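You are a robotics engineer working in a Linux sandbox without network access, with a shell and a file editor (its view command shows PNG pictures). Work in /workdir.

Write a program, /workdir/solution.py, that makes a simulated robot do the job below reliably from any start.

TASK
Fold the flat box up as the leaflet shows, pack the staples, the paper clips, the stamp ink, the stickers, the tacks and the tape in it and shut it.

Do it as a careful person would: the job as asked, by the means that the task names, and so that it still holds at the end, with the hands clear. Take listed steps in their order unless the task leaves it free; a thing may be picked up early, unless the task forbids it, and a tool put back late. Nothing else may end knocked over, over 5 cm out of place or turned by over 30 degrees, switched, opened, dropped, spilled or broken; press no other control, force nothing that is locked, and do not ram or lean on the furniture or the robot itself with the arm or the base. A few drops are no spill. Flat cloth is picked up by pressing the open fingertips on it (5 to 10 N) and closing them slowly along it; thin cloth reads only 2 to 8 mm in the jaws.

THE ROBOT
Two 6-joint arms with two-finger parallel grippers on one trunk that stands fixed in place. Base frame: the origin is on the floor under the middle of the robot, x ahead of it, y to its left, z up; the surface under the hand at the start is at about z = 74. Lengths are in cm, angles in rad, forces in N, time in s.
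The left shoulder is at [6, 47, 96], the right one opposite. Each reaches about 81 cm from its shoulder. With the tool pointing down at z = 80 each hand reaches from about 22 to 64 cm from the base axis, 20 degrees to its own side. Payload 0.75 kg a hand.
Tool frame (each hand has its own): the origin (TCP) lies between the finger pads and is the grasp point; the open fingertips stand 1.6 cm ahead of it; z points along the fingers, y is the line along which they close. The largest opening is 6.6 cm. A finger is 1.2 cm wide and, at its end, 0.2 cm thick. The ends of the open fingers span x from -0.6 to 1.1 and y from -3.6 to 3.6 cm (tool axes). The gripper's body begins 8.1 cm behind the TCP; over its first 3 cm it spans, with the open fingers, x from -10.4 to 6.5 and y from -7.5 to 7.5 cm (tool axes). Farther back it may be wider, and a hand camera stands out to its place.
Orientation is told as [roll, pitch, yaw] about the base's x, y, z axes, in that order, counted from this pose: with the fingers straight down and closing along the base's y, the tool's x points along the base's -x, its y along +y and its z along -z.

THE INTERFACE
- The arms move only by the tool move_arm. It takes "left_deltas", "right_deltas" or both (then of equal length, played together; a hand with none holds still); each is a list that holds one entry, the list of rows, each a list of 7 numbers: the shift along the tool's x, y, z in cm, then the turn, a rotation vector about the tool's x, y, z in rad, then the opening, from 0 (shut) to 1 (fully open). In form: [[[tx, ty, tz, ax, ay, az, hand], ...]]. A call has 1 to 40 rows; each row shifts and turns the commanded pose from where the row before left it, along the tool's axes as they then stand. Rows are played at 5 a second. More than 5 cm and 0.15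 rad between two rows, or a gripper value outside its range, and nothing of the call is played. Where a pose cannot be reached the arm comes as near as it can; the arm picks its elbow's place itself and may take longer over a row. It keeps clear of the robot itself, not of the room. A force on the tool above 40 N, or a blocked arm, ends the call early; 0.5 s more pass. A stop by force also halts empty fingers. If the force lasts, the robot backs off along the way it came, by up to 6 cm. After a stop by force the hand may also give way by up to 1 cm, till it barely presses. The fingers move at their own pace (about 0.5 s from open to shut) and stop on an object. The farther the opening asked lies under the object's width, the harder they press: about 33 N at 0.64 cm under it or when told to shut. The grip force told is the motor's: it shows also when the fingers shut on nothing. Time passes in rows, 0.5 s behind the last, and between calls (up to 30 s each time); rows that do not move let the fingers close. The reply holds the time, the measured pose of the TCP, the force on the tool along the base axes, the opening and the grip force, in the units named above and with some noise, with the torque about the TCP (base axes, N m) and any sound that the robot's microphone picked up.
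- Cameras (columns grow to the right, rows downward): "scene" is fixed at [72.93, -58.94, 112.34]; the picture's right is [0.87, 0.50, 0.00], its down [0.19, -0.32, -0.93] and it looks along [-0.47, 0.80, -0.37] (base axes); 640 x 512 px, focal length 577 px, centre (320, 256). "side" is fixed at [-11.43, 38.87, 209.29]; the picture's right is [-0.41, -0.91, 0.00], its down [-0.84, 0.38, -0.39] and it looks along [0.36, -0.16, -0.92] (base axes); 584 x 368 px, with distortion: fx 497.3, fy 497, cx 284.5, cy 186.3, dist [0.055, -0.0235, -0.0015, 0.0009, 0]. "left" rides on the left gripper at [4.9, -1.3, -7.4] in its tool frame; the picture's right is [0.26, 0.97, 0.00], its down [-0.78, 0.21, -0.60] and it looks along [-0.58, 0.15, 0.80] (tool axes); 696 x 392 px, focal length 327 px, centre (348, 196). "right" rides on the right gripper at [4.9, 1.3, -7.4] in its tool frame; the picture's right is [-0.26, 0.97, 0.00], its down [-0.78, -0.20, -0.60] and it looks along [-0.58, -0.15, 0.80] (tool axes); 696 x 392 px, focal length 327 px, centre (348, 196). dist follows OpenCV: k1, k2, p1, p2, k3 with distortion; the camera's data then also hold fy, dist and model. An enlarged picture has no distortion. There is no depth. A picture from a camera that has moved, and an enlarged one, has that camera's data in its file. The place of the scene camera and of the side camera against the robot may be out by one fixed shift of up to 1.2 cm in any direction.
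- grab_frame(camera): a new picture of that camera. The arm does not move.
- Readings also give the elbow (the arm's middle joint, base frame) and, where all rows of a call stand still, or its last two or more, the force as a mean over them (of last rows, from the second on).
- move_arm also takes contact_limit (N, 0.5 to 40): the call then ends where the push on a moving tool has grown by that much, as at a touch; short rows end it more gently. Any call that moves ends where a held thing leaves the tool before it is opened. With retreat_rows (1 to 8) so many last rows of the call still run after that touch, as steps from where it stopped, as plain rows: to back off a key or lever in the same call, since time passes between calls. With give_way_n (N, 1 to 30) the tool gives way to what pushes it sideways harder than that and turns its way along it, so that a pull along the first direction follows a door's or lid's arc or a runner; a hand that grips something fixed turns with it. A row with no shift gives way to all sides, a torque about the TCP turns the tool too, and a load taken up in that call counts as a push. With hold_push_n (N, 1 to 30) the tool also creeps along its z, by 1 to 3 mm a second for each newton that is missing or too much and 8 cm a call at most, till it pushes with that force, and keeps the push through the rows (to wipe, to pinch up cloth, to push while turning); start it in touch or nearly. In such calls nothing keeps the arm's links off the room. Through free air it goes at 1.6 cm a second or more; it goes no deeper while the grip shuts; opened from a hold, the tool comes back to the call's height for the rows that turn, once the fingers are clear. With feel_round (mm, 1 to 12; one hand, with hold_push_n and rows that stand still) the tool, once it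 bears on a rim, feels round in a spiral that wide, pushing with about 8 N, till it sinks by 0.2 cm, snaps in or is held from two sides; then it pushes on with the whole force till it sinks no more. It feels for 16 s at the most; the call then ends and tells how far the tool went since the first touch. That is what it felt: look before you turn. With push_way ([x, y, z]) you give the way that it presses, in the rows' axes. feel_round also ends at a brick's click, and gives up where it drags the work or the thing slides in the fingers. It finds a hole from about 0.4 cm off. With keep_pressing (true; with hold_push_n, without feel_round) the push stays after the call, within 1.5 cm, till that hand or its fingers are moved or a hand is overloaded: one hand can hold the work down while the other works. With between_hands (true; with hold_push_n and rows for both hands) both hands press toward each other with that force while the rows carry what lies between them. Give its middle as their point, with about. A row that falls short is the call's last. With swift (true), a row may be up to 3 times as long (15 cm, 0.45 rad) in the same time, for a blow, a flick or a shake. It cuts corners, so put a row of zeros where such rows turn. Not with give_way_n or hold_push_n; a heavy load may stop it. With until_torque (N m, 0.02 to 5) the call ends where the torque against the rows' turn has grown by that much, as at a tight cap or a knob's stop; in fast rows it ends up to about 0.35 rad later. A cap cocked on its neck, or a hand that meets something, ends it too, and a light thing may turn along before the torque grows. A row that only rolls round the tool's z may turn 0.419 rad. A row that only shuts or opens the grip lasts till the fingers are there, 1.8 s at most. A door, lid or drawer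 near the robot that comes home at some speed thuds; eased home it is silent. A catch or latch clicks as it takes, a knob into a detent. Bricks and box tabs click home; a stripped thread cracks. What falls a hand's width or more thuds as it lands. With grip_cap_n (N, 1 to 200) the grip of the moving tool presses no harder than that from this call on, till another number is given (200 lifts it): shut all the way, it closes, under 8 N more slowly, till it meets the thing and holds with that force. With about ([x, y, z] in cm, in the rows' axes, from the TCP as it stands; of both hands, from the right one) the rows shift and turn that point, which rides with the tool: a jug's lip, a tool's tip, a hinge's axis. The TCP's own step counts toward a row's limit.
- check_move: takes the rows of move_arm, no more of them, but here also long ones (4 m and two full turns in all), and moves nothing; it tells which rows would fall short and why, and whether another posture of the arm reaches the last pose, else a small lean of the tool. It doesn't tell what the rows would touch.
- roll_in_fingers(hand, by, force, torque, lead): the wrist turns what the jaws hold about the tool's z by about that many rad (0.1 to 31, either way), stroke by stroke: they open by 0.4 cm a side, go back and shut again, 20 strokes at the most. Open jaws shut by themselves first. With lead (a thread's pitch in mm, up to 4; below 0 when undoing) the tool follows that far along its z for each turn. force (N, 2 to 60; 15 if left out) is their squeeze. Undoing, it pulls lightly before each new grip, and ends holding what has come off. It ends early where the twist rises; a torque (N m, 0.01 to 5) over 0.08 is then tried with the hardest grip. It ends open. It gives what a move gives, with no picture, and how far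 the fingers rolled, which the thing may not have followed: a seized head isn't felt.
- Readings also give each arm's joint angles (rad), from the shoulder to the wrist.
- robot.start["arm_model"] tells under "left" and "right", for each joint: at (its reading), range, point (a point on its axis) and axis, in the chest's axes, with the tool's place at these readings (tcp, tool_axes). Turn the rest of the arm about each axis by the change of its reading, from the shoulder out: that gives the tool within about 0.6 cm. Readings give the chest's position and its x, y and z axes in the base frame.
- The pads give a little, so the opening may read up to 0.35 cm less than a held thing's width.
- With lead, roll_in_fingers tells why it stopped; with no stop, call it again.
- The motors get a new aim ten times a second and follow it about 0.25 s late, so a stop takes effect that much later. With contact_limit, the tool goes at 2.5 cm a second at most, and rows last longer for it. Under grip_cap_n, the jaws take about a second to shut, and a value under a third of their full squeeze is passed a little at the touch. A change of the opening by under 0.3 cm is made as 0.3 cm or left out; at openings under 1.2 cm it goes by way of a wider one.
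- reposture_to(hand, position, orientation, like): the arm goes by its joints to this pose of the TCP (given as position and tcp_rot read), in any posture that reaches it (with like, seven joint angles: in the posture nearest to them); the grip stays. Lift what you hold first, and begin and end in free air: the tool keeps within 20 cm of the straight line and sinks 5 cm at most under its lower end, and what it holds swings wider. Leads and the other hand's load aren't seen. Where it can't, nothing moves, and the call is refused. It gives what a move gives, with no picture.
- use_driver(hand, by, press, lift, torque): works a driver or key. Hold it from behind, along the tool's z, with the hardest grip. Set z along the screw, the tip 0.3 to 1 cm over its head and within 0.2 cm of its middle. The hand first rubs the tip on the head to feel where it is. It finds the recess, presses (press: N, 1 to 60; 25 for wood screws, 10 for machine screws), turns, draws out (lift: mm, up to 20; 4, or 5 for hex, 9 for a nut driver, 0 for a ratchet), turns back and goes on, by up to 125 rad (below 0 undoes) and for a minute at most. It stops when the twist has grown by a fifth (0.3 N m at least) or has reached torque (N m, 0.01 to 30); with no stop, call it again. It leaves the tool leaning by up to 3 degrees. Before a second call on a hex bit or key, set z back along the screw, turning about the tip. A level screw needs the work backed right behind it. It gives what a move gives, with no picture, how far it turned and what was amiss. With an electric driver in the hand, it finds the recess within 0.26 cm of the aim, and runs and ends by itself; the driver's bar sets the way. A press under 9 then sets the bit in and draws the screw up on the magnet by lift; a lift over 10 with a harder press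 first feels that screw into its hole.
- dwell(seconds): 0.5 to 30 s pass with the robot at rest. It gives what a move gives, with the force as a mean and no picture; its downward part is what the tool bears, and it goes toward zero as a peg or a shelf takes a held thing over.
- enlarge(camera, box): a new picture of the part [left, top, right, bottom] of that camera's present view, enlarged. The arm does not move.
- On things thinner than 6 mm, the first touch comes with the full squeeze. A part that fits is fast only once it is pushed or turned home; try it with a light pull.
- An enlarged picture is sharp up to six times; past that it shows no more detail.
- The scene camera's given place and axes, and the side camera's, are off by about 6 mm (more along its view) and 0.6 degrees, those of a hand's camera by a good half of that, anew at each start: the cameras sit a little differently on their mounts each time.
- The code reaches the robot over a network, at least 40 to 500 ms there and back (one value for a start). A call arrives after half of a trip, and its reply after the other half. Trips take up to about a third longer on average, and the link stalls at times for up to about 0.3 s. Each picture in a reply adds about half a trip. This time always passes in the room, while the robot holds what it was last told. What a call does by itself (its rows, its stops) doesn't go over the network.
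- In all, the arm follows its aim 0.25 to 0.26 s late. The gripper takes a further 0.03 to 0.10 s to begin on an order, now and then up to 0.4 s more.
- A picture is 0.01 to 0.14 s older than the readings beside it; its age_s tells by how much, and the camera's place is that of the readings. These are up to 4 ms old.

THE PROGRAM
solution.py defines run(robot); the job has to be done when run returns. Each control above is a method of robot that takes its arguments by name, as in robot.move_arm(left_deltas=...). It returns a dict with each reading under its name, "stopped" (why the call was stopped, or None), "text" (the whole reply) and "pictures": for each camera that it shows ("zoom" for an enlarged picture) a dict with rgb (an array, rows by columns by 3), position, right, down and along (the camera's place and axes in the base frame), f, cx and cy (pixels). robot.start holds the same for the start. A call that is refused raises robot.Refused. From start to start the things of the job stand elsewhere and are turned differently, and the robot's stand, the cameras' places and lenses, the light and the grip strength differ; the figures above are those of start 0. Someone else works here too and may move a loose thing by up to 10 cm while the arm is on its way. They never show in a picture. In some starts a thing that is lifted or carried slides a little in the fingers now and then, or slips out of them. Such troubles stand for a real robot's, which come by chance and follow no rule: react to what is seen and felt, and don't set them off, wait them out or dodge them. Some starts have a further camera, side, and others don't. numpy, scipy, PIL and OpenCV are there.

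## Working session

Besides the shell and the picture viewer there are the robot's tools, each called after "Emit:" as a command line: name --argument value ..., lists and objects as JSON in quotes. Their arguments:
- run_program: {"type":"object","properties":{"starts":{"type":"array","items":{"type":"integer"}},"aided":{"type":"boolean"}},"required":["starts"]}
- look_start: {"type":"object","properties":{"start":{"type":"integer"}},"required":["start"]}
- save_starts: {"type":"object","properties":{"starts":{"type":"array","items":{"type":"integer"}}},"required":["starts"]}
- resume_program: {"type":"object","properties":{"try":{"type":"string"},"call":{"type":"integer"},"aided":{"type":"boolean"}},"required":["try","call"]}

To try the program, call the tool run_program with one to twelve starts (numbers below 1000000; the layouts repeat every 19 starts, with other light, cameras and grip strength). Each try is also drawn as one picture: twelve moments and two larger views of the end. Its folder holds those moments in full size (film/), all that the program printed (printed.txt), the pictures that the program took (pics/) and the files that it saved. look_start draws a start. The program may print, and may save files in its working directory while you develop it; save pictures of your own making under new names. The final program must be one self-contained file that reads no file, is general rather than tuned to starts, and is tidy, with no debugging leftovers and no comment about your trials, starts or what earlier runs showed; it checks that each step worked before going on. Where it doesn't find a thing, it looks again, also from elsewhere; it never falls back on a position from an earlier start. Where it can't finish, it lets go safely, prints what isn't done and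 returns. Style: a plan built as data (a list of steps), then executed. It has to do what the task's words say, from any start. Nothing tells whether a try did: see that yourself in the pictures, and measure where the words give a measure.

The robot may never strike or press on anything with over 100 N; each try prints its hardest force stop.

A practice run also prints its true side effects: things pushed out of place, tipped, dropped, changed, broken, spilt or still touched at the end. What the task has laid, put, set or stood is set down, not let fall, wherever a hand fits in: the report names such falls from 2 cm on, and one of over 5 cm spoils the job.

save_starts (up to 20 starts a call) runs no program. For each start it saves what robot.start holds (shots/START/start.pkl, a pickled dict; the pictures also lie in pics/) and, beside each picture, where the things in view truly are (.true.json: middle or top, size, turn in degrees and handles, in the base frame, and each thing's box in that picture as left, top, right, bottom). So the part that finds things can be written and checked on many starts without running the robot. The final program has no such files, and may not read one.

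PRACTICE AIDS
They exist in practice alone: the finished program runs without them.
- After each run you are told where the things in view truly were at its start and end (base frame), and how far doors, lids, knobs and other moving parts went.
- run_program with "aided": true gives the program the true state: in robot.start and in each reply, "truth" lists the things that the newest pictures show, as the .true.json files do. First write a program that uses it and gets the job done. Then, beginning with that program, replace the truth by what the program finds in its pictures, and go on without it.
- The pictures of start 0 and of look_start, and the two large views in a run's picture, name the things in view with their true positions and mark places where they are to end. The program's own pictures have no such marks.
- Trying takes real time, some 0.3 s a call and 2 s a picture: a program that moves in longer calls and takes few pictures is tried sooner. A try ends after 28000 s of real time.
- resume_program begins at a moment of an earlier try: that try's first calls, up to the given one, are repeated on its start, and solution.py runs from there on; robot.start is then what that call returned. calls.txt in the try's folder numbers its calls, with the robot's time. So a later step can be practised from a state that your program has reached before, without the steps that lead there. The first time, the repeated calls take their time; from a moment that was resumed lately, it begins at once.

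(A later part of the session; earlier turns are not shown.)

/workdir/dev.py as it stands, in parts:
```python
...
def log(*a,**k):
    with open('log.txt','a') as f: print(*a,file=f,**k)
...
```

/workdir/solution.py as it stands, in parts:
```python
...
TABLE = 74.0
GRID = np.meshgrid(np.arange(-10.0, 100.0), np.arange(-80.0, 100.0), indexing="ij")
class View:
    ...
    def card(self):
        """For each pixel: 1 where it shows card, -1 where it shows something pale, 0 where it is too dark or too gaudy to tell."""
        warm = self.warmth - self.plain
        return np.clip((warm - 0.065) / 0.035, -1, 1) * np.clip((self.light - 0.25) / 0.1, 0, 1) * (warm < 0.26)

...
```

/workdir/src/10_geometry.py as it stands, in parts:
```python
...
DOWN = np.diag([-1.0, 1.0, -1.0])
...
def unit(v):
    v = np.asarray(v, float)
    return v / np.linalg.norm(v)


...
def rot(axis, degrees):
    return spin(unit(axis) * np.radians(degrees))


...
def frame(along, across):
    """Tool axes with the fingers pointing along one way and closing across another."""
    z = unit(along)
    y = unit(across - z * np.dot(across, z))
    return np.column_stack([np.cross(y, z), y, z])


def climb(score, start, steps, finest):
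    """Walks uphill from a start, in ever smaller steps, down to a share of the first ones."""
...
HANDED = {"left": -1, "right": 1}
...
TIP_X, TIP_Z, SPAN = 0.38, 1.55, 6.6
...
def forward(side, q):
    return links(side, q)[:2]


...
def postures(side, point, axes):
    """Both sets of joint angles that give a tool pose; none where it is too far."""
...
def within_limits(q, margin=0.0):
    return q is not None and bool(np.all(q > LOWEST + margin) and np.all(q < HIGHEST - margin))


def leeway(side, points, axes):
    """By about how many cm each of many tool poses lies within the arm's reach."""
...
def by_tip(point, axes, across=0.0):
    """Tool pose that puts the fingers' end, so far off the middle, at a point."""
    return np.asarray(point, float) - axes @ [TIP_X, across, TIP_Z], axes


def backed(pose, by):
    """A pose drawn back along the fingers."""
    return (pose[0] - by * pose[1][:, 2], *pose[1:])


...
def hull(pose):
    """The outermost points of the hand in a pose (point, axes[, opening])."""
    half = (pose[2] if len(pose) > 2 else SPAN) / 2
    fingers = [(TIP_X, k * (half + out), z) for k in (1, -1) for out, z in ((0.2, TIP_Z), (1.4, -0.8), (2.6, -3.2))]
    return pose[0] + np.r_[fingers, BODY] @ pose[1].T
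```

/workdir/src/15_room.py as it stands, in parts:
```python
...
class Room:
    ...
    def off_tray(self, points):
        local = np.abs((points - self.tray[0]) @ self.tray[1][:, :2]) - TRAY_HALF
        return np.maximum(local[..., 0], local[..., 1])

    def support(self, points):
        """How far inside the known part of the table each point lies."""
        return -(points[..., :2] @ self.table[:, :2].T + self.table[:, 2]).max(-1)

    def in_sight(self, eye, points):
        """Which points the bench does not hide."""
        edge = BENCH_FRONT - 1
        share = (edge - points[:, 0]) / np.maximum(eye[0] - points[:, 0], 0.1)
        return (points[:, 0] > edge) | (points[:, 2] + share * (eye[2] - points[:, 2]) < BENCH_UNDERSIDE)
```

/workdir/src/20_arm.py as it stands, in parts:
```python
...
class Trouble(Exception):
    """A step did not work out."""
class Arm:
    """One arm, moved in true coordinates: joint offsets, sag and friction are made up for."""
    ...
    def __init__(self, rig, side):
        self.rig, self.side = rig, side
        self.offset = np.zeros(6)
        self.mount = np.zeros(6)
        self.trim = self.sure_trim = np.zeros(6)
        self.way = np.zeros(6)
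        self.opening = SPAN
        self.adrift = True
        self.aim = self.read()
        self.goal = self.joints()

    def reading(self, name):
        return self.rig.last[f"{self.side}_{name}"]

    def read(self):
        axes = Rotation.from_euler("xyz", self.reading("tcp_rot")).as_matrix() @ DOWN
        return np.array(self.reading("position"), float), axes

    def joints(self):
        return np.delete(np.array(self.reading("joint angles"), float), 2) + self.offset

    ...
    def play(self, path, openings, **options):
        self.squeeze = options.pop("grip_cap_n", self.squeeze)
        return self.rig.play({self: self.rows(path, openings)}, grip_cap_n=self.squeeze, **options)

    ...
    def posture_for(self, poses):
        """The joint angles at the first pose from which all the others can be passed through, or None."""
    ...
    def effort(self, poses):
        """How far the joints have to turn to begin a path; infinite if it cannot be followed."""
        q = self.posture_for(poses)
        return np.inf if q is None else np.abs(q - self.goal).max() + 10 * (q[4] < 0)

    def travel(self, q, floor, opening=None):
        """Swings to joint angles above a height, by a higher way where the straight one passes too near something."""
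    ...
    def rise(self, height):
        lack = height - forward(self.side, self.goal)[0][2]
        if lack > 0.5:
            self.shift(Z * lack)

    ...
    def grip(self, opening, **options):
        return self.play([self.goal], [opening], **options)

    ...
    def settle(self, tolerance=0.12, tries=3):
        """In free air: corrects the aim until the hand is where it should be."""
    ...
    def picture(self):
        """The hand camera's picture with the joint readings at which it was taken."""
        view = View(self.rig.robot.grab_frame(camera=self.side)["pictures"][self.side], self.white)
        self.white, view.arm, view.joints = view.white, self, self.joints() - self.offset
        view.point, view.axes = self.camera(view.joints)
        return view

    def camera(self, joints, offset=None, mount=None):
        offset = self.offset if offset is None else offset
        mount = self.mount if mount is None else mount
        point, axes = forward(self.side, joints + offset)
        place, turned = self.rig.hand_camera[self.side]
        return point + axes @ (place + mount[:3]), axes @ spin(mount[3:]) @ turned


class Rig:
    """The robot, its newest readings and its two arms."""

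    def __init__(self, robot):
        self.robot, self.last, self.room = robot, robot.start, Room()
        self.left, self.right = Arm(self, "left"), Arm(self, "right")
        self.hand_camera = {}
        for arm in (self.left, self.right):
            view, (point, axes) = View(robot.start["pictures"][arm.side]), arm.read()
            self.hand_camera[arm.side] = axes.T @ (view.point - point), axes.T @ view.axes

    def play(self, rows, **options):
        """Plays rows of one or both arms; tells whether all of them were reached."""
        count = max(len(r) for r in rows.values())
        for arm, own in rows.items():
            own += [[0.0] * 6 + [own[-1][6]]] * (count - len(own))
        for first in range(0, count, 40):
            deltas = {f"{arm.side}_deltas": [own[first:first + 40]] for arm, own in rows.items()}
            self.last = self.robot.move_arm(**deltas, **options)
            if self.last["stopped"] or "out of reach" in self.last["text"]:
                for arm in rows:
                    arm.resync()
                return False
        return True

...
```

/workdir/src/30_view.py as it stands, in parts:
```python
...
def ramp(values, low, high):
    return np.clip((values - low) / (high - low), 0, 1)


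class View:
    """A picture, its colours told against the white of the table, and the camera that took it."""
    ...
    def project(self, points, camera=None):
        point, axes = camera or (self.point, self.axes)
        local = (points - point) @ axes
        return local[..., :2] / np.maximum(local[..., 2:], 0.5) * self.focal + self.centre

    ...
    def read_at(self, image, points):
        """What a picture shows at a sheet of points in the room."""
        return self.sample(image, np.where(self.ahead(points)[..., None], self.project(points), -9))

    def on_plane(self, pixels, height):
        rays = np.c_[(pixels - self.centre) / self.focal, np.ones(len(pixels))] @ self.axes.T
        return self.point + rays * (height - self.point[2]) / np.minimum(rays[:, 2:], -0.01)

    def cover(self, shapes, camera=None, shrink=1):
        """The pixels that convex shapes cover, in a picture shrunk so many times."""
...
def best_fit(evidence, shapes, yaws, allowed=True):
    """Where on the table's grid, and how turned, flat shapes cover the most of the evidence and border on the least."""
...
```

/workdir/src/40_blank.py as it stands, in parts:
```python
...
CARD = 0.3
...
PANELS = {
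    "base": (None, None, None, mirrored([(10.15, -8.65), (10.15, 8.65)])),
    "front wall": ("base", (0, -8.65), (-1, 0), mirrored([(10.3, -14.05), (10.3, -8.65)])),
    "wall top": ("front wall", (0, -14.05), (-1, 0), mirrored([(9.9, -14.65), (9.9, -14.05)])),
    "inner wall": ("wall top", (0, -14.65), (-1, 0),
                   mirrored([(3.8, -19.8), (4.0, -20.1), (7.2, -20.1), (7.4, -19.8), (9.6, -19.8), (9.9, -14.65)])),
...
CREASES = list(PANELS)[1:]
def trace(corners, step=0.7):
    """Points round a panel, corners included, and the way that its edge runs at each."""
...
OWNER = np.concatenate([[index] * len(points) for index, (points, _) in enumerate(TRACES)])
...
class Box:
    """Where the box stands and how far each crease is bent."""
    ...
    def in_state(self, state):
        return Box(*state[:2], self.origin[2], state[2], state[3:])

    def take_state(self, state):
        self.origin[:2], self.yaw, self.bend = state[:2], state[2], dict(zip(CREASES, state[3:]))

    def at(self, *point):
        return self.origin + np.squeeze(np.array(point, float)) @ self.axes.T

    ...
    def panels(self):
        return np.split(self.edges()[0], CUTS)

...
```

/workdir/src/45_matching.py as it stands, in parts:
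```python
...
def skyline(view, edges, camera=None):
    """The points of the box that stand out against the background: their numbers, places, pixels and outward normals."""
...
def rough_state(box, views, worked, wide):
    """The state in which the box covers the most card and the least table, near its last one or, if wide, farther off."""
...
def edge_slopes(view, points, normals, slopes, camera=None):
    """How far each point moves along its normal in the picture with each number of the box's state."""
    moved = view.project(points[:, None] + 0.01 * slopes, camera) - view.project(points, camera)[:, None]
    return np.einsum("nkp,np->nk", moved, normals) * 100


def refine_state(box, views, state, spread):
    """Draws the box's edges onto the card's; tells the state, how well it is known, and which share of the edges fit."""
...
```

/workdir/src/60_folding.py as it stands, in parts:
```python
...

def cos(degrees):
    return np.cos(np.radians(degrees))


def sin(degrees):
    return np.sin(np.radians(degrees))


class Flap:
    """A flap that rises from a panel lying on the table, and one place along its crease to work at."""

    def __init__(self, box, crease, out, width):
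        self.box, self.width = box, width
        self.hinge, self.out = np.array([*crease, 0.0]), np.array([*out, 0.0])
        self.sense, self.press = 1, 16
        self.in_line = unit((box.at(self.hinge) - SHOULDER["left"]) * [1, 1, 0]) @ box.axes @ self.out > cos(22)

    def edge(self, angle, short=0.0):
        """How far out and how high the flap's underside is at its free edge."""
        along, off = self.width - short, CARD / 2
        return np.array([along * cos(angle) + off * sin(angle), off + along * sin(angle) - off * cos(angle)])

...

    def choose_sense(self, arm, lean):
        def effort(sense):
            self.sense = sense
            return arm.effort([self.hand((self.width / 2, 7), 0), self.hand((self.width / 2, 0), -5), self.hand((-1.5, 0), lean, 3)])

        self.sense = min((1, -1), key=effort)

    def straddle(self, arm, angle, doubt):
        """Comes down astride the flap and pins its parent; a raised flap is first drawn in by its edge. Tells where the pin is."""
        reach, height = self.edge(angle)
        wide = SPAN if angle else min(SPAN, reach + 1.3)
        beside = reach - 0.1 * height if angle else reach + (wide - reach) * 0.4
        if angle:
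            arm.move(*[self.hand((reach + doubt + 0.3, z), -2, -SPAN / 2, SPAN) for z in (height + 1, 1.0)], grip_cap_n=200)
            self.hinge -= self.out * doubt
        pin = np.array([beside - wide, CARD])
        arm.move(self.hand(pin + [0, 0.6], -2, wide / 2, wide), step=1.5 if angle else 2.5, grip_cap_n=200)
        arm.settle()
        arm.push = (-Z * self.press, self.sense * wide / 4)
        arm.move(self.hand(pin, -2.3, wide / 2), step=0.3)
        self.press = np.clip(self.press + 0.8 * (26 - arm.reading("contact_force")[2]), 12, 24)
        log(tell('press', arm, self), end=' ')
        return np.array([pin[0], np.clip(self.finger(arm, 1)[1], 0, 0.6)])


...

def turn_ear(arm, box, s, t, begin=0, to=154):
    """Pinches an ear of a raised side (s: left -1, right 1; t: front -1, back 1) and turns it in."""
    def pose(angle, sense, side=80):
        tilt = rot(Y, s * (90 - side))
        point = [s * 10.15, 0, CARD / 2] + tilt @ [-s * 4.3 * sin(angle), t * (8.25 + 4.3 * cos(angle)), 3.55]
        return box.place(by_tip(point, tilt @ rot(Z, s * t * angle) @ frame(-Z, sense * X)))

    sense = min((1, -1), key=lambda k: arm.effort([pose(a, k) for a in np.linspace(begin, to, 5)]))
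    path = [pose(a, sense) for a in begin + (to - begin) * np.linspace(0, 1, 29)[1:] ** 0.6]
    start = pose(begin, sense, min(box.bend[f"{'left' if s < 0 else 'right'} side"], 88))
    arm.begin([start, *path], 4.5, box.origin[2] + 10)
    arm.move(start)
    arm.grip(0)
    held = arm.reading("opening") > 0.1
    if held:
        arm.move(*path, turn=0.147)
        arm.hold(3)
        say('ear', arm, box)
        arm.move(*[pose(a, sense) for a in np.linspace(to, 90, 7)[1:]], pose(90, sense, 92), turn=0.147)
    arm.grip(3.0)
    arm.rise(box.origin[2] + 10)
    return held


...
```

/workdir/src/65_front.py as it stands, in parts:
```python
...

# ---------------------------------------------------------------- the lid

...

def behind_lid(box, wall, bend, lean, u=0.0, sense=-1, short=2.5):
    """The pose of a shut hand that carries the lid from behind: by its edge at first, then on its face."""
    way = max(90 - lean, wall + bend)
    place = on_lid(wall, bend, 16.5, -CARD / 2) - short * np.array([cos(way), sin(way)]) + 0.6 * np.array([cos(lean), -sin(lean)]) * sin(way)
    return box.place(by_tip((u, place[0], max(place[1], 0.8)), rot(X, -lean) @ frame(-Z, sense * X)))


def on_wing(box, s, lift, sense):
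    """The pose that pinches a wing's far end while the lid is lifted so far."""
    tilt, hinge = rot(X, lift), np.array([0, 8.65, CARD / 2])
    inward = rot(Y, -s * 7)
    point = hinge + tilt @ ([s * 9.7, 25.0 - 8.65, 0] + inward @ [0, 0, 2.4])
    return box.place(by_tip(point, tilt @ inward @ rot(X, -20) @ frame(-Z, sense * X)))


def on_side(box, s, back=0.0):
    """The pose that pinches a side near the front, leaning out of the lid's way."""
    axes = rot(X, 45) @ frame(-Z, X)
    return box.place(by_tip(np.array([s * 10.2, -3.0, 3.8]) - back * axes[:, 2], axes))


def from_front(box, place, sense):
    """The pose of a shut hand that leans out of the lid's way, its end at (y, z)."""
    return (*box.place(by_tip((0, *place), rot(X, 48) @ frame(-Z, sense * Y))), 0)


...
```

```bash
cd /workdir; rm src/50_survey.py src/65_front.py; python3 - <<'P'
s=open('src/20_arm.py').read()
s=s.replace('''        self.goal = self.joints()

    def reading''','''        self.goal = self.joints()
        self.lens, (point, axes) = View(rig.last["pictures"][side]), self.aim
        self.bracket = axes.T @ (self.lens.point - point), axes.T @ self.lens.axes

    def reading''')
s=s.replace('''        place, turned = self.rig.hand_camera[self.side]
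''','''        place, turned = self.bracket
''')
a=s.index('        self.hand_camera = {}'); b=s.index('\n    def play(self, rows')
s=s[:a]+'''        self.arms = {"left": self.left, "right": self.right}
'''+s[b:]
s=s.replace('''@ turned


class Rig''','''@ turned

    def unhidden(self, q, points):
        """Which points neither the open fingers nor the bench hide from the hand's camera."""
        point, axes = forward(self.side, q)
        eye = self.bracket[0]
        rays, free = (points - point) @ axes - eye, self.rig.room.in_sight(point + axes @ eye, points)
        for x in (1.5, -1.0):
            crossing = eye + rays * (x - eye[0]) / np.minimum(rays[:, :1], -1e-3)
            free &= (crossing[:, 2] > 1.9) | (np.abs(crossing[:, 1]) < 3.0)
        return free


class Rig''')
open('src/20_arm.py','w').write(s)
P
cat > src/50_looking.py <<'P'
# ---------------------------------------------------------------- looking round

SLANTS = list(product(range(-120, 121, 30), (-15, 5, 25), (-25, 0, 25)))
OVERLOOKS = {"left": [(27, 30, 109, 18), (34, 14, 106, 10), (34, 48, 108, 10)],
             "right": [(28, -14, 109, 18), (34, -20, 106, 0), (34, -36, 108, 10), (28, -2, 104, 10)]}


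def stations(arm, targets, distances, floor, slants=SLANTS):
    """The postures above a height from which the hand's camera sees one of the targets over the fingers."""
    (place, turned), found = arm.bracket, []
    for target, far, (yaw, pitch, roll) in product(targets, distances, slants):
        axes = rot(Z, yaw) @ rot(Y, pitch) @ rot(X, roll) @ DOWN
        pose = target - far * axes @ turned @ unit([0, -0.25, 1]) - axes @ place, axes
        q = (postures(arm.side, *pose) or [None])[0]
        if within_limits(q, 0.15) and q[4] > 0.35 and hull(pose)[:, 2].min() > floor and arm.rig.room.clearance(hull(pose)).min() > 1.5:
            found.append(q)
    return found


def look_from(arm, q, floor):
    arm.travel(q, floor, SPAN)
    return arm.picture()


def overlook(arm, x, y, z, pitch):
    return look_from(arm, postures(arm.side, np.array([x, y, z], float), rot(Y, pitch) @ DOWN)[0], z - 12)


def lookouts(arm, box, count):
    """Postures, as unlike as can be, from which the hand's camera sees much of the flat blank's rim."""
    edges, found = box.edges(), []
    for q in stations(arm, [box.at(0, y, 0) for y in (-12, -3, 8, 20)], (24, 31, 38), box.above):
        camera = arm.camera(q - arm.offset)
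        rim = skyline(arm.lens, edges, camera)[1]
        found.append((np.sum(np.linalg.norm(rim[arm.unhidden(q, rim)] - camera[0], axis=1) ** -0.5), q, camera[1]))
    found = sorted(found, key=lambda item: -item[0])[:max(len(found) // 2, count)]
    chosen = found[:1]
    while found and len(chosen) < count:
        chosen.append(max(found, key=lambda item: min(np.linalg.norm(item[2] - other[2]) + np.linalg.norm(item[1][:3] - other[1][:3])
                                                      for other in chosen)))
    tour, left = [arm.goal], [item[1] for item in chosen]
    while left:
        tour.append(left.pop(int(np.argmin([np.abs(q - tour[-1]).max() for q in left]))))
    return tour[1:]


def leaning_board(x, y, yaw, lean):
    return np.array([x, y, TABLE]), rot(Z, yaw) @ rot(Y, lean)


def find_leaflet(box, views):
    """The leaning plane beyond the blank on which the views agree about the leaflet's brown drawings, or None."""
    brown = [view.card * (1 - cv2.dilate(view.cover(box.panels()), np.ones((11, 11), np.uint8))) for view in views]

    def votes(plane, step):
        foot, axes = leaning_board(plane[0], box.origin[1], *plane[1:])
        along, up = np.meshgrid(np.arange(-20, 35, step), np.arange(1, 28, step))
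        points = foot + np.dstack([0 * up, along, up]) @ axes.T
        seen = np.array([view.read_at(image, points) for view, image in zip(views, brown)])
        return np.clip(np.clip(seen, 0, 1).sum(0) - 1 + 2 * np.clip(seen, -1, 0).sum(0), 0, None) * step ** 2, along

    def score(plane, step=0.5):
        return votes(plane, step)[0].sum() * (1 - ((plane[2] - 30) / 40) ** 2)

    planes = product(box.edges()[0][:, 0].max() + np.arange(-4, 25, 1.5), (-12, -6, 0, 6, 12), (20, 30, 40))
    start = np.array(max(planes, key=lambda plane: score(plane, 1.5)))
    ways = np.array([[1, 0, 0], [0.4, 3, 0], [-1, 0, 4]])
    found, best = climb(lambda shares: score(start + shares @ ways), np.zeros(3), np.ones(3), 0.1)
    if best < 60:
        return None
    plane = start + found @ ways
    (weight, along), (foot, axes) = votes(plane, 0.5), leaning_board(plane[0], box.origin[1], *plane[1:])
    return foot + axes[:, 1] * np.percentile(along[weight > 0.1], [2, 98]).mean(), axes


def find_tray(views):
    """The middle and the axes of the dark tray under the coloured goods, or None."""
    dark, gaudy = [], []
    for view in views:
        hue, strength, value = cv2.split(cv2.cvtColor(view.colour, cv2.COLOR_RGB2HSV))
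        free = view.arm.unhidden(view.joints + view.arm.offset, GRID.reshape(-1, 3)).reshape(GRID.shape[:2])
        bright = np.float32((strength > 0.35) & (value > 0.3) & ((hue > 100) | (hue < 12)))
        gaudy.append(view.read_at(bright, GRID + Z * 2) * free)
        dark.append(view.read_at(np.where(view.card > 0.5, -1, 1 - 2 * ramp(view.light, 0.5, 0.6)) * (view.light > 0.22), GRID + Z) * free)
    evidence = np.sum(dark, 0) / np.maximum(np.abs(dark).sum(0), 1)
    allowed = cv2.blur(np.max(gaudy, 0), (19, 19)) * 19 ** 2 > 12
    fit, x, y, yaw = best_fit(evidence, [TRAY_HALF * [(1, 1), (-1, 1), (-1, -1), (1, -1)]], range(0, 180, 3), allowed)
    log('tray',round(fit,2),x,y,yaw)
    return (np.array([x, y, TABLE]), rot(Z, yaw)) if fit > 0.5 else None


def inspect(arm, box, panels, worked=(), floor=0.0):
    """Looks at the box until it is known where these panels are; the worked creases may have any angle."""
    spread = np.array([3, 3, 6] + [40 if name in worked else 5 if box.bend[name] > 8 else 1 for name in CREASES], float)
    watched = np.isin(OWNER, [list(PANELS).index(name) for name in panels])
    views, state, known = [], box.state, np.diag(spread ** -2)
    for turn in range(6):
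        guess = box.in_state(state)
        edges, slopes, height = guess.edges(), guess.slopes(), max(guess.above, floor)
        moment = np.einsum("nki,nli->kl", slopes[watched], slopes[watched]) / watched.sum()

        def doubt(known):
            return np.trace(np.linalg.solve(known, moment)) ** 0.5

        def cost(q):
            camera = arm.camera(q - arm.offset)
            kept, points, _, normals = skyline(arm.lens, edges, camera)
            slope = edge_slopes(arm.lens, points, normals, slopes[kept], camera)[arm.unhidden(q, points)]
            away = np.abs(q - arm.goal).max()
            return np.log(doubt(known + slope.T @ slope * EDGE_WEIGHT)) + 0.25 * away + 5 * (turn > 0 and away < 0.3)

        target = edges[0][watched].mean(0)
        places = stations(arm, [target, (target + guess.at(0, 6, 2)) / 2], (22, 29, 36) if turn < 2 else (32, 40, 48), height)
        if not places:
            break
        views.append(look_from(arm, min(sorted(places, key=lambda q: np.abs(q - arm.goal).max())[:200], key=cost), height))
        for wide in (False, True):
            found, known, fit = refine_state(box, views, rough_state(box, views, worked, wide), spread)
            if fit > 0.88:
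                break
        surprise = np.max(np.abs(found - box.state) / np.r_[2.5, 2.5, 5, [15] * len(CREASES)])
        log(f'[fit {fit:.2f} d {doubt(known):.2f} s {surprise:.1f}{" wide"*wide}]',end=' ')
        if fit < 0.8:
            views, known = views[-1:] if len(views) > 1 else views, np.diag(spread ** -2)
        elif doubt(known) < 0.1 + 0.03 * turn and (len(views) > 1 or surprise < 1):
            box.take_state(found)
            return
        else:
            state = found
    raise Trouble("the box is not seen clearly")


P
python3 - <<'P'
s=open('/workdir/src_bak2/60_folding.py').read()
a=s.index('def cos('); b=s.index('class Flap'); s=s[:a]+s[b:]
a=s.index('    def choose_sense'); b=s.index('    def straddle')
s=s[:a]+'''    def key_poses(self, angle):
        """The poses that a stroke passes through, as far as room and reach go."""
        start = self.edge(angle)[0] + 0.5 - SPAN / 2 if angle else self.width - 2.8
        return [self.hand((start, 7), 0), self.hand((start, CARD / 2), -2), self.hand((-1.5, CARD), 49, 2.0, 4.0)]

'''+s[b:]
s=s.replace('''    def __init__(self, box, crease, out, width):
        self.box, self.width = box, width''','''    def __init__(self, box, crease, out, width, sense=1):
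        self.box, self.width, self.sense, self.press = box, width, sense, 16''').replace('''        self.sense, self.press = 1, 16
''','')
s=s[:s.index('def turn_ear')]
s+='''def ear_path(box, s, t, sense, to=154):
    """The poses that pinch an ear of a raised side (s: left -1, right 1; t: front -1, back 1) and turn it in."""
    hand = "left" if s < 0 else "right"
    begin = box.bend[f"{hand} {'front' if t < 0 else 'back'} ear"]
    turning = [on_ear(box, s, t, sense, a, 80) for a in begin + (to - begin) * np.linspace(0, 1, 29)[1:] ** 0.6]
    return [on_ear(box, s, t, sense, begin, min(box.bend[f"{hand} side"], 92)), *turning]


def on_ear(box, s, t, sense, angle, side):
    tilt = rot(Y, s * (90 - side))
    point = [s * 10.15, 0, CARD / 2] + tilt @ [-s * 4.3 * sin(angle), t * (8.25 + 4.3 * cos(angle)), 3.55]
    return (*box.place(by_tip(point, tilt @ rot(Z, s * t * angle) @ frame(-Z, sense * X))), 0)


def pinch(arm, pose, opening):
    """Goes to a pose with the fingers open and shuts them on the card."""
    arm.move((*pose[:2], opening))
    arm.grip(0, grip_cap_n=200)
    if arm.reading("opening") < 0.1:
        arm.grip(opening)
        raise Trouble(f"the {arm.side} hand missed the card")


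def hold_down(arm, pose, force):
    """Presses the open fingers on the card and leaves them there."""
    arm.move(backed(pose, 0.7))
    arm.push = (-Z * force, 0.0)
    arm.move(pose, step=0.3)


def on_floor(box, u, v, across):
    return (*box.place(by_tip((u, v, CARD), frame(-Z, across))), SPAN)


# ---------------------------------------------------------------- the double front wall

def on_inner_wall(wall, bend, radius):
    """How far out and how high a spot on the inner wall's outer face is."""
    top, way = wall + bend / 2, wall + bend
    return np.array([5.4 * cos(wall) + 0.6 * cos(top) + radius * cos(way) + CARD / 2 * sin(way),
                     CARD / 2 + 5.4 * sin(wall) + 0.6 * sin(top) + radius * sin(way) - CARD / 2 * cos(way)])


def roll_path(box, u=-6.0, lean=40):
    """The poses in which a leaning hand scoops up the front wall, rolls the inner wall over the ears and leaves it."""
    wall = Flap(box, (u, -8.65), (0, -1), 5.4, -1)
    wall.in_line, edge = False, on_inner_wall(0, 20, 5.15)[0]
    path = [wall.hand(place, -lean, 0, 0) for place in ((edge + 1.5, 2.0), (edge + 1.2, 0.45), (edge - 0.5, 0.45))]
    for state in ((12, 38, 4.0), (30, 48, 3.8), (50, 58, 3.6), (68, 68, 3.5), (80, 80, 3.4), (83, 100, 3.2), (84, 120, 3.0),
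                  (85, 135, 2.8), (87, 142, 2.8)):
        place = on_inner_wall(*state)
        gap = ((0.9 if state[0] < 87 else 0.6) - place[0]) / cos(lean) if state[0] > 75 else max(0.0, min(state[0] - 30, 40) / 10)
        path.append(wall.hand(place, -lean, gap / 2, gap))
    return path + [wall.hand(place + away, -lean, 2.5, 5.5) for away in ((0.3, 0.6), (4, 6))]


def astride_front(box, u, v, z, gap, lean=0):
    return (*box.place(by_tip((u, v, z), rot(X, -lean) @ frame(-Z, Y))), gap)


'''
t=open('/workdir/src_bak2/65_front.py').read()
s+=t[t.index('# ---------------------------------------------------------------- the lid'):].rstrip()+'\n\n\n'
s=s.replace('''    return box.place(by_tip((u, place[0], max(place[1], 0.8)), rot(X, -lean) @ frame(-Z, sense * X)))''','''    return (*box.place(by_tip((u, place[0], max(place[1], 0.8)), rot(X, -lean) @ frame(-Z, sense * X))), 0)''')
s=s.replace('def behind_lid(box, wall, bend, lean, u=0.0, sense=-1, short=2.5):','def behind_lid(box, wall, bend, lean, sense, u=2.0, short=2.5):')
s=s.replace('''    return box.place(by_tip(point, tilt @ inward @ rot(X, -20) @ frame(-Z, sense * X)))''','''    return (*box.place(by_tip(point, tilt @ inward @ rot(X, -20) @ frame(-Z, sense * X))), 0)''')
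a=s.index('def on_side('); b=s.index('def from_front')
s=s[:a]+'''def on_side(box, s, v, lean, sense):
    """The pose that pinches a raised side."""
    return (*box.place(by_tip((s * 10.2, v, 3.7), rot(X, lean) @ frame(-Z, sense * X))), 0)


'''+s[b:]
open('/workdir/src/60_folding.py','w').write(s)
P
cat > src/70_goods.py <<'P'
# ---------------------------------------------------------------- the goods

# Length, width and height; the span of hues; the place in the box.
GOODS = {
    "staples": ((5.0, 2.8, 1.8), (115, 170), (5.6, -2.9)),
    "paper clips": ((5.4, 3.6, 2.0), (205, 236), (-5.4, -2.5)),
    "stamp ink": ((5.6, 2.6, 2.6), (245, 285), (0.0, 3.3)),
    "stickers": ((4.0, 4.0, 1.8), (42, 60), (5.8, 2.6)),
    "tacks": ((4.2, 3.2, 2.0), (-20, 14), (-5.9, 3.0)),
    "tape": ((4.2, 4.2, 1.8), (33, 42), (0.2, -2.2)),
}


class Good:
    """One of the goods as it was seen: the middle of its foot, its yaw, and its size as it lies."""

    def __init__(self, name, place, yaw, size):
        self.name, self.place, self.yaw, self.size = name, np.array(place, float), yaw, np.array(size)

    def corners(self):
        turns = np.arange(0, 360, 22.5)
        plan = np.c_[cos(turns), sin(turns)] if self.name == "tape" else np.array([(1, 1), (-1, 1), (-1, -1), (1, -1)])
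        return self.place + np.array([(*corner, z) for corner in plan / 2 for z in (0, 1)]) * self.size @ rot(Z, self.yaw).T

    def clearance(self, points):
        local = np.abs((points - self.place) @ rot(Z, self.yaw)) - self.size * [0.5, 0.5, 1]
        return local.max(-1)

    def inside(self, box):
        """Whether it lies in the box, clear of where the lid's wings and flap will come."""
        return bool(np.all(np.abs((self.corners() - box.origin) @ box.axes) < [9.4, 7.6, 5.0]))


def floor_at(room, box, point):
    local = (point - box.origin) @ box.axes
    return TABLE + (TRAY_FLOOR if room.off_tray(point) < 0 else CARD if abs(local[0]) < 10 and -9 < local[1] < 31 else 0)


def spot_good(room, box, view, name):
    """One of the goods as a picture shows it and how well its shape fits; None where it does not show."""
    size, (low, high), _ = GOODS[name]
    hue, strength, value = cv2.split(cv2.cvtColor(view.colour, cv2.COLOR_RGB2HSV))
    hue, slack = (hue + 40) % 360 - 40, 5 * (30 < low < 60)
    painted = np.uint8((hue > low - slack) & (hue < high + slack) & (strength > 0.3) & (value > 0.22))
    if slack:
        painted &= (cv2.dilate(view.cover(box.panels()), np.ones((7, 7), np.uint8)) == 0) | (view.warmth > 0.24)
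    painted = cv2.morphologyEx(painted, cv2.MORPH_OPEN, np.ones((2, 2), np.uint8))
    reach = int(0.7 * view.focal / (view.point[2] - TABLE)) * 2 + 1
    count, labels = cv2.connectedComponents(cv2.dilate(painted, cv2.getStructuringElement(cv2.MORPH_ELLIPSE, (reach, reach))))
    found = []
    for label in range(1, count):
        rows, columns = np.nonzero((labels == label) & (painted > 0))
        outline = cv2.convexHull(np.int32(np.c_[columns, rows]))
        ground = view.on_plane(outline[:, 0], TABLE + 1.4)
        middle = (ground.min(0) + ground.max(0)) / 2
        if 6 < cv2.contourArea(np.float32(ground[:, :2])) < 60 and room.support(middle) > -10 and low < np.median(hue[rows, columns]) < high:
            found.append(fit_good(view, name, size, outline, [*middle[:2], floor_at(room, box, middle)]))
    return max(found, key=lambda item: item[1], default=None)


def fit_good(view, name, size, outline, place):
    """Lays a thing's shape over an outline in a picture: upright if that fits, else on the face that fits best."""
    outline = np.float32(outline)

    def overlap(pose, lying):
        shape = cv2.convexHull(np.float32(view.project(Good(name, [*pose[:2], place[2]], pose[2], lying).corners())))
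        common = cv2.intersectConvexConvex(shape, outline)[0]
        return common / (cv2.contourArea(shape) + cv2.contourArea(outline) - common)

    faces = [size] if name == "tape" else [size, (size[0], size[2], size[1]), (size[1], size[2], size[0])]
    fits = [(*climb(lambda pose: overlap(pose, lying), [*place[:2], yaw], [0.5, 0.5, 15], 0.1), lying)
            for lying in faces for yaw in (0, 45, 90, 135)]
    pose, fit, lying = max(fits, key=lambda item: item[1] + 0.06 * (item[2] is size))
    return Good(name, [*pose[:2], place[2]], pose[2], lying), fit


def grasp(place, yaw, lean, opening):
    """The pose that holds a thing standing at a place, leaning along it."""
    axes = rot(Z, yaw) @ rot(Y, lean) @ DOWN
    return (*by_tip(place + Z * (0.5 + 0.7 * abs(sin(lean))) + 0.4 * abs(sin(lean)) * axes[:, 2] * [1, 1, 0], axes), opening)


def carry(arm, taking, putting, width, floor):
    """Takes a thing of some width in one pose and sets it down in another."""
    arm.begin([backed(taking, 6), taking], taking[2], floor)
    arm.move(backed(taking, 4))
    arm.settle()
    arm.move(taking, step=1.5)
    arm.grip(0, grip_cap_n=20)
    if abs(arm.reading("opening") + 0.1 - width) > 0.45:
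        arm.grip(taking[2])
        arm.move(backed(taking, 5))
        raise Trouble("the thing is not between the fingers as it was seen")
    for move in (lambda: arm.rise(taking[0][2] + 3), lambda: arm.begin([putting], None, floor), lambda: arm.move((putting[0] + Z, putting[1]))):
        move()
        if arm.reading("opening") < width - 0.8:
            raise Trouble("the thing has slipped out of the fingers")
    arm.settle()
    arm.move(putting[:2], step=0.4)
    arm.grip(width + 0.9)
    arm.move(backed(putting[:2], 4))
    arm.rise(floor)


P
cat > src/75_placing.py <<'P'
# ---------------------------------------------------------------- where the box has to stand

def carried(box, places, points):
    """Points that go with the box, for each of many places (x, y, yaw) of it; and the turns."""
    turns = Rotation.from_euler("z", places[:, 2:] - box.yaw, degrees=True).as_matrix()
    origins = np.c_[places[:, :2], np.full(len(places), box.origin[2])]
    return (np.asarray(points) - box.origin) @ turns.transpose(0, 2, 1) + origins[:, None], turns


def footing(room, box, places):
    """By how much the box, standing at each place, stays clear of other things and on the table."""
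    base = carried(box, places, box.at(np.c_[PANELS["base"][3], np.zeros(4)]))[0]
    return np.minimum(room.clearance(carried(box, places, box.edges()[0][::3])[0]).min(1), room.support(base).min(1) + 2)


def elbow_room(room, box, needs, places):
    """By how much the hands, with the box at each place, stay within reach and clear of other things on their best paths."""
    def margin(side, path):
        points, turns = carried(box, places, [pose[0] for pose in path])
        reach = leeway(side, points, turns[:, None] @ np.array([pose[1] for pose in path]))
        borne = np.where(points[..., 2] < TABLE + 2.5, room.support(points) + 3, np.inf)
        hands = carried(box, places, np.concatenate([hull(pose) for pose in path]))[0]
        return np.minimum(np.minimum(reach, borne).min(1), room.clearance(hands).min(1))

    return np.min([np.full(len(places), 9.0)] + [np.max([margin(side, path) for path in paths], 0) for side, paths in needs], 0)


def workable(rig, needs):
    return all(any(rig.arms[side].posture_for(path) is not None for path in paths) for side, paths in needs)


def rate_places(room, box, steps, places):
    """The places that will do for the first step, and that step's margin at each; those that also suit the next steps come first."""
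    room_left = elbow_room(room, box, steps[0].needs(box), places)
    places, room_left = places[room_left > -1], room_left[room_left > -1]
    if len(places):
        room_left = np.minimum(room_left, 1.5 * footing(room, box, places))
    worth = 4 * np.minimum(room_left, 1.5) + np.minimum(room_left, 4) - np.linalg.norm((places - box.state[:3]) * [0.1, 0.1, 0.05], axis=1)
    lasting = room_left.copy()
    for step in steps[1:]:
        still = lasting > 0
        if still.any():
            lasting[still] = np.minimum(lasting[still], elbow_room(room, box, step.needs(box), places[still]))
            worth += 0.4 * np.clip(lasting, 0, 2.5)
    order = np.argsort(-worth)
    order = order[room_left[order] > -1]
    return places[order], room_left[order]


def best_places(room, box, steps):
    rough = np.array(list(product(np.arange(22, 60, 1.0), np.arange(0, 50, 2.0), np.arange(-28, 29, 4.0))))
    places = rate_places(room, box, steps, rough[np.abs(rough - box.state[:3]).max(1) < 32])[0]
    if not len(places):
        return places, np.zeros(0)
    fine = np.array(list(product(np.arange(-0.75, 1, 0.25), (-1, 0, 1), (-2, -1, 0, 1, 2))))
    return rate_places(room, box, steps, np.r_[np.concatenate([place + fine for place in places[:3]]), places[3:300:3]])


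def slide_path(rig, box, place):
    """The poses in which the left hand slides the box to a place, by a raised side or by pressing on its floor; None if it cannot."""
    places = np.linspace(box.state[:3], place, 5)
    clear = footing(rig.room, box, places)
    if clear.min() < min(clear[0], clear[-1], 0.5) - 0.4:
        return None
    sides = [s for hand, s in HANDED.items() if box.bend[f"{hand} side"] > 70]
    pinches = [on_side(box, s, v, 0, sense) for s in sides for v in (3, -3) for sense in (1, -1)]
    presses = [on_floor(box, u, v, across) for u, v in ((0, 5), (5, 5), (-5, 5), (0, 14), (5, 0), (-5, 14)) for across in (X, -X, Y, -Y)
               if len(sides) < 2 or v > 9]
    for holds in (pinches, presses):
        paths = [[Box(x, y, box.origin[2], yaw).place(((pose[0] - box.origin) @ box.axes, box.axes.T @ pose[1], pose[2])) for x, y, yaw in places]
                 for pose in holds if elbow_room(rig.room, box, [("left", [[pose]])], places).min() > 0.5]
        efforts = [rig.left.effort(path) + 0.15 * np.linalg.norm(path[0][0] - box.at(0, 6, 0)) for path in paths]
        if paths and min(efforts) < np.inf:
            return paths[int(np.argmin(efforts))]
    return None


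def slide(arm, box, path, place):
    pressing = path[0][2] > 0
    arm.begin(path, SPAN if pressing else 4.5, box.above)
    if pressing:
        hold_down(arm, path[0], 12)
    else:
        pinch(arm, path[0], 4.5)
    arm.move(*path[1:], step=1.5, turn=0.05)
    arm.push = Arm.push
    if not pressing:
        arm.settle(0.2, 2)
        arm.grip(3.0)
    box.take_state(np.r_[place, box.state[3:]])
    arm.rise(box.above)


def better_place(rig, box, steps):
    """Where the box should be slid to for the first of some steps, with the path for it; None if it may stay."""
    needs = steps[0].needs(box)
    here = elbow_room(rig.room, box, needs, box.state[None, :3])[0] if workable(rig, needs) else -np.inf
    if here > 0.8:
        return None
    for place, margin in list(zip(*best_places(rig.room, box, steps)))[:150]:
        if margin > max(here + 0.4, -0.6) and workable(rig, steps[0].needs(box.in_state(np.r_[place, box.state[3:]]))):
            path = slide_path(rig, box, place)
            if path:
                log(f'\n  slide {box.state[:3]} -> {place} margin {here:.1f} -> {margin:.1f}')
                return path, place
    if here < -0.6:
        raise Trouble("there is no room for the hands")
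    return None


P
```

```text
(no output)
```

```bash
cd /workdir; cut -c1-170 runs/085_start11/log.txt | head -14; cut -c1-170 runs/086_start11/log.txt; grep -i "slip\|leaves\|left the" runs/*/log.txt | head -3
```

```text
[38.34 17.54 74.14] -7.38330521610592 {'front wall': 89.6, 'wall top': 79.6, 'inner wall': 99.5, 'back wall': 0.0, 'lid': -0.0, 'lid flap': 63.7, 'left side': 89.2, 'left
#486 == held t=947 r tip=[-10.23  -2.79   4.24] miss=[0.  0.2 0.4] F=[-1 -4  4] o=0.18/33 box=38.4,17.6,-8,0 LS=90 RS=89 RBE=84 IW=98 WT=81 FW=90 LBE=85 RW=97
#490 wing t=955 l tip=[ 9.62 25.17  2.57] miss=[0.2 0.1 0. ] F=[1 2 3] o=0.18/33 box=38.4,17.7,-8,0 FLAP=64
#492 held t=964 l tip=[ 9.81 12.57 16.37] miss=[0.5 0.5 0. ] F=[-1  4  1] o=0.18/33 box=38.5,17.5,-9,0 RW=96 LID=8 LBE=88 RBE=88
#495 == off t=969 l tip=[ 9.   20.65 16.45] miss=[0.3 0.  0.2] F=[ 1  1 -1] o=3.48/0 box=38.4,17.7,-8,0 RW=97 LBE=86 LID=-1 BW=24
#498 A t=982 l tip=[ 2.36  1.81 17.19] miss=[0.4 0.3 0. ] F=[-2  2  0] o=0.00/26 box=38.4,17.7,-8,0 LID=32 LW=95 LBE=90
#503 == stands t=992 l tip=[ 2.05 26.04 18.69] miss=[ 0.1  0.4 -0.1] F=[ 0  1 -2] o=0.00/25 box=38.4,17.7,-8,0 LBE=87 LID=14
#507 == let go t=996 r tip=[-10.08  -7.81   8.62] miss=[ 0.1  0.1 -0.1] F=[ 1  2 -2] o=3.48/0 box=38.3,17.5,-7,0 
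#513 brace t=1006 r tip=[-0.02 -9.2   3.48] miss=[-0.  -0.1 -0. ] F=[-2 -3  1] o=0.00/26 box=38.3,17.5,-7,0 
#519 behind t=1016 l tip=[-0.06 27.52  5.3 ] miss=[-0.   0.1 -0. ] F=[ 0  1 -2] o=6.55/0 box=38.3,17.5,-7,0 
#520 == astride t=1020 l tip=[0.03 6.91 5.76] miss=[ 0.1  0.6 -0.1] F=[-1  3  3] o=6.55/0 box=38.4,17.3,-8,0 BW=90 LID=65 RBE=90 LBE=90
#526 ready t=1026 r tip=[-0.01 -9.45 11.55] miss=[-0.   0.1  0.2] F=[ 0 -2 -1] o=0.00/26 box=38.4,17.1,-8,0 
#527 68 60 t=1027 r tip=[ 0.01 -9.14 10.02] miss=[ 0.  -0.  -0.1] F=[-3 -4  2] o=0.00/26 box=38.4,17.1,-8,0 FLAP=69
#528 68 75 t=1028 r tip=[-0.1  -8.66  9.59] miss=[-0.1 -0.   0.1] F=[-3 -3  2] o=0.00/26 box=38.4,17.1,-8,0 FLAP=80 LID=67
#527 in t=1028 r tip=[ 0.45 -7.15  8.58] miss=[ 0.4 -0.4 -0.1] F=[-2 -5  2] o=0.00/25 box=38.4,17.1,-8,0 FLAP=103 WT=81 BW=86 IW=98 LID=73 FW=90 RBE=89 LBE=89 RW=97
#528 (68, 73) t=1030 r tip=[ 0.43 -7.23  7.3 ] miss=[ 0.4 -0.3 -0. ] F=[ 0 -2  0] o=0.00/26 box=38.4,17.1,-8,0 FLAP=105 LID=77
#529 (73, 77) t=1032 r tip=[ 0.28 -7.34  6.33] miss=[ 0.2 -0.3 -0.1] F=[ 1 -2  2] o=0.00/26 box=38.4,17.2,-8,0 FLAP=104 BW=86 LID=80
#530 (77, 81) t=1033 r tip=[ 0.29 -7.38  6.28] miss=[ 0.2 -0.3 -0.1] F=[-1 -2  0] o=0.00/26 box=38.4,17.3,-8,0 FLAP=101 LID=83
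#533 R off t=1036 r tip=[  0.02 -11.79   9.22] miss=[0.  0.2 0.2] F=[ 2  3 -1] o=0.00/27 box=38.4,17.3,-8,0 LID=84 FLAP=92 LW=95
#534 home t=1037 l tip=[-0.04  6.04  3.56] miss=[-0.1 -0.3  0.2] F=[-1  1  6] o=6.59/2 box=38.4,17.3,-8,0 BW=88 LID=94 FLAP=85
#537 == up t=1044 l tip=[-0.33  7.27 13.5 ] miss=[-0.3  0.1 -0.2] F=[ 0  0 -2] o=6.55/0 box=38.4,17.3,-8,0 
#540 == later t=1066 l tip=[-0.09  7.3  13.9 ] miss=[-0.1  0.1  0.2] F=[1 0 0] o=6.55/0 box=38.4,17.3,-8,0 
runs/017_start11/log.txt:#60 fork 45 t=129 l tip=[-12.6    0.03   1.68] miss=[0. 0. 0.] F=[ 2 -1 -2] o=2.29/2 box=44.7,23.2,-2,0 LS=48 >>stopped in row 2 (left hand): the held thing left the tool; the commanded pose is now the measured one
runs/017_start11/log.txt:#61 fork 60 t=130 l tip=[-11.82  -0.32   3.2 ] miss=[0. 0. 0.] F=[ 0  0 -1] o=1.37/5 box=45.1,22.9,-1,2 LS=58 >>stopped in row 2 (left hand): the held thing left the tool; the commanded pose is now the measured one
runs/017_start11/log.txt:#62 fork 75 t=132 l tip=[-10.91  -0.31   3.6 ] miss=[0. 0. 0.] F=[-1  1  1] o=0.81/2 box=45.4,22.9,-1,2 LS=69 >>stopped in row 2 (left hand): the held thing left the tool; the commanded pose is now the measured one
```

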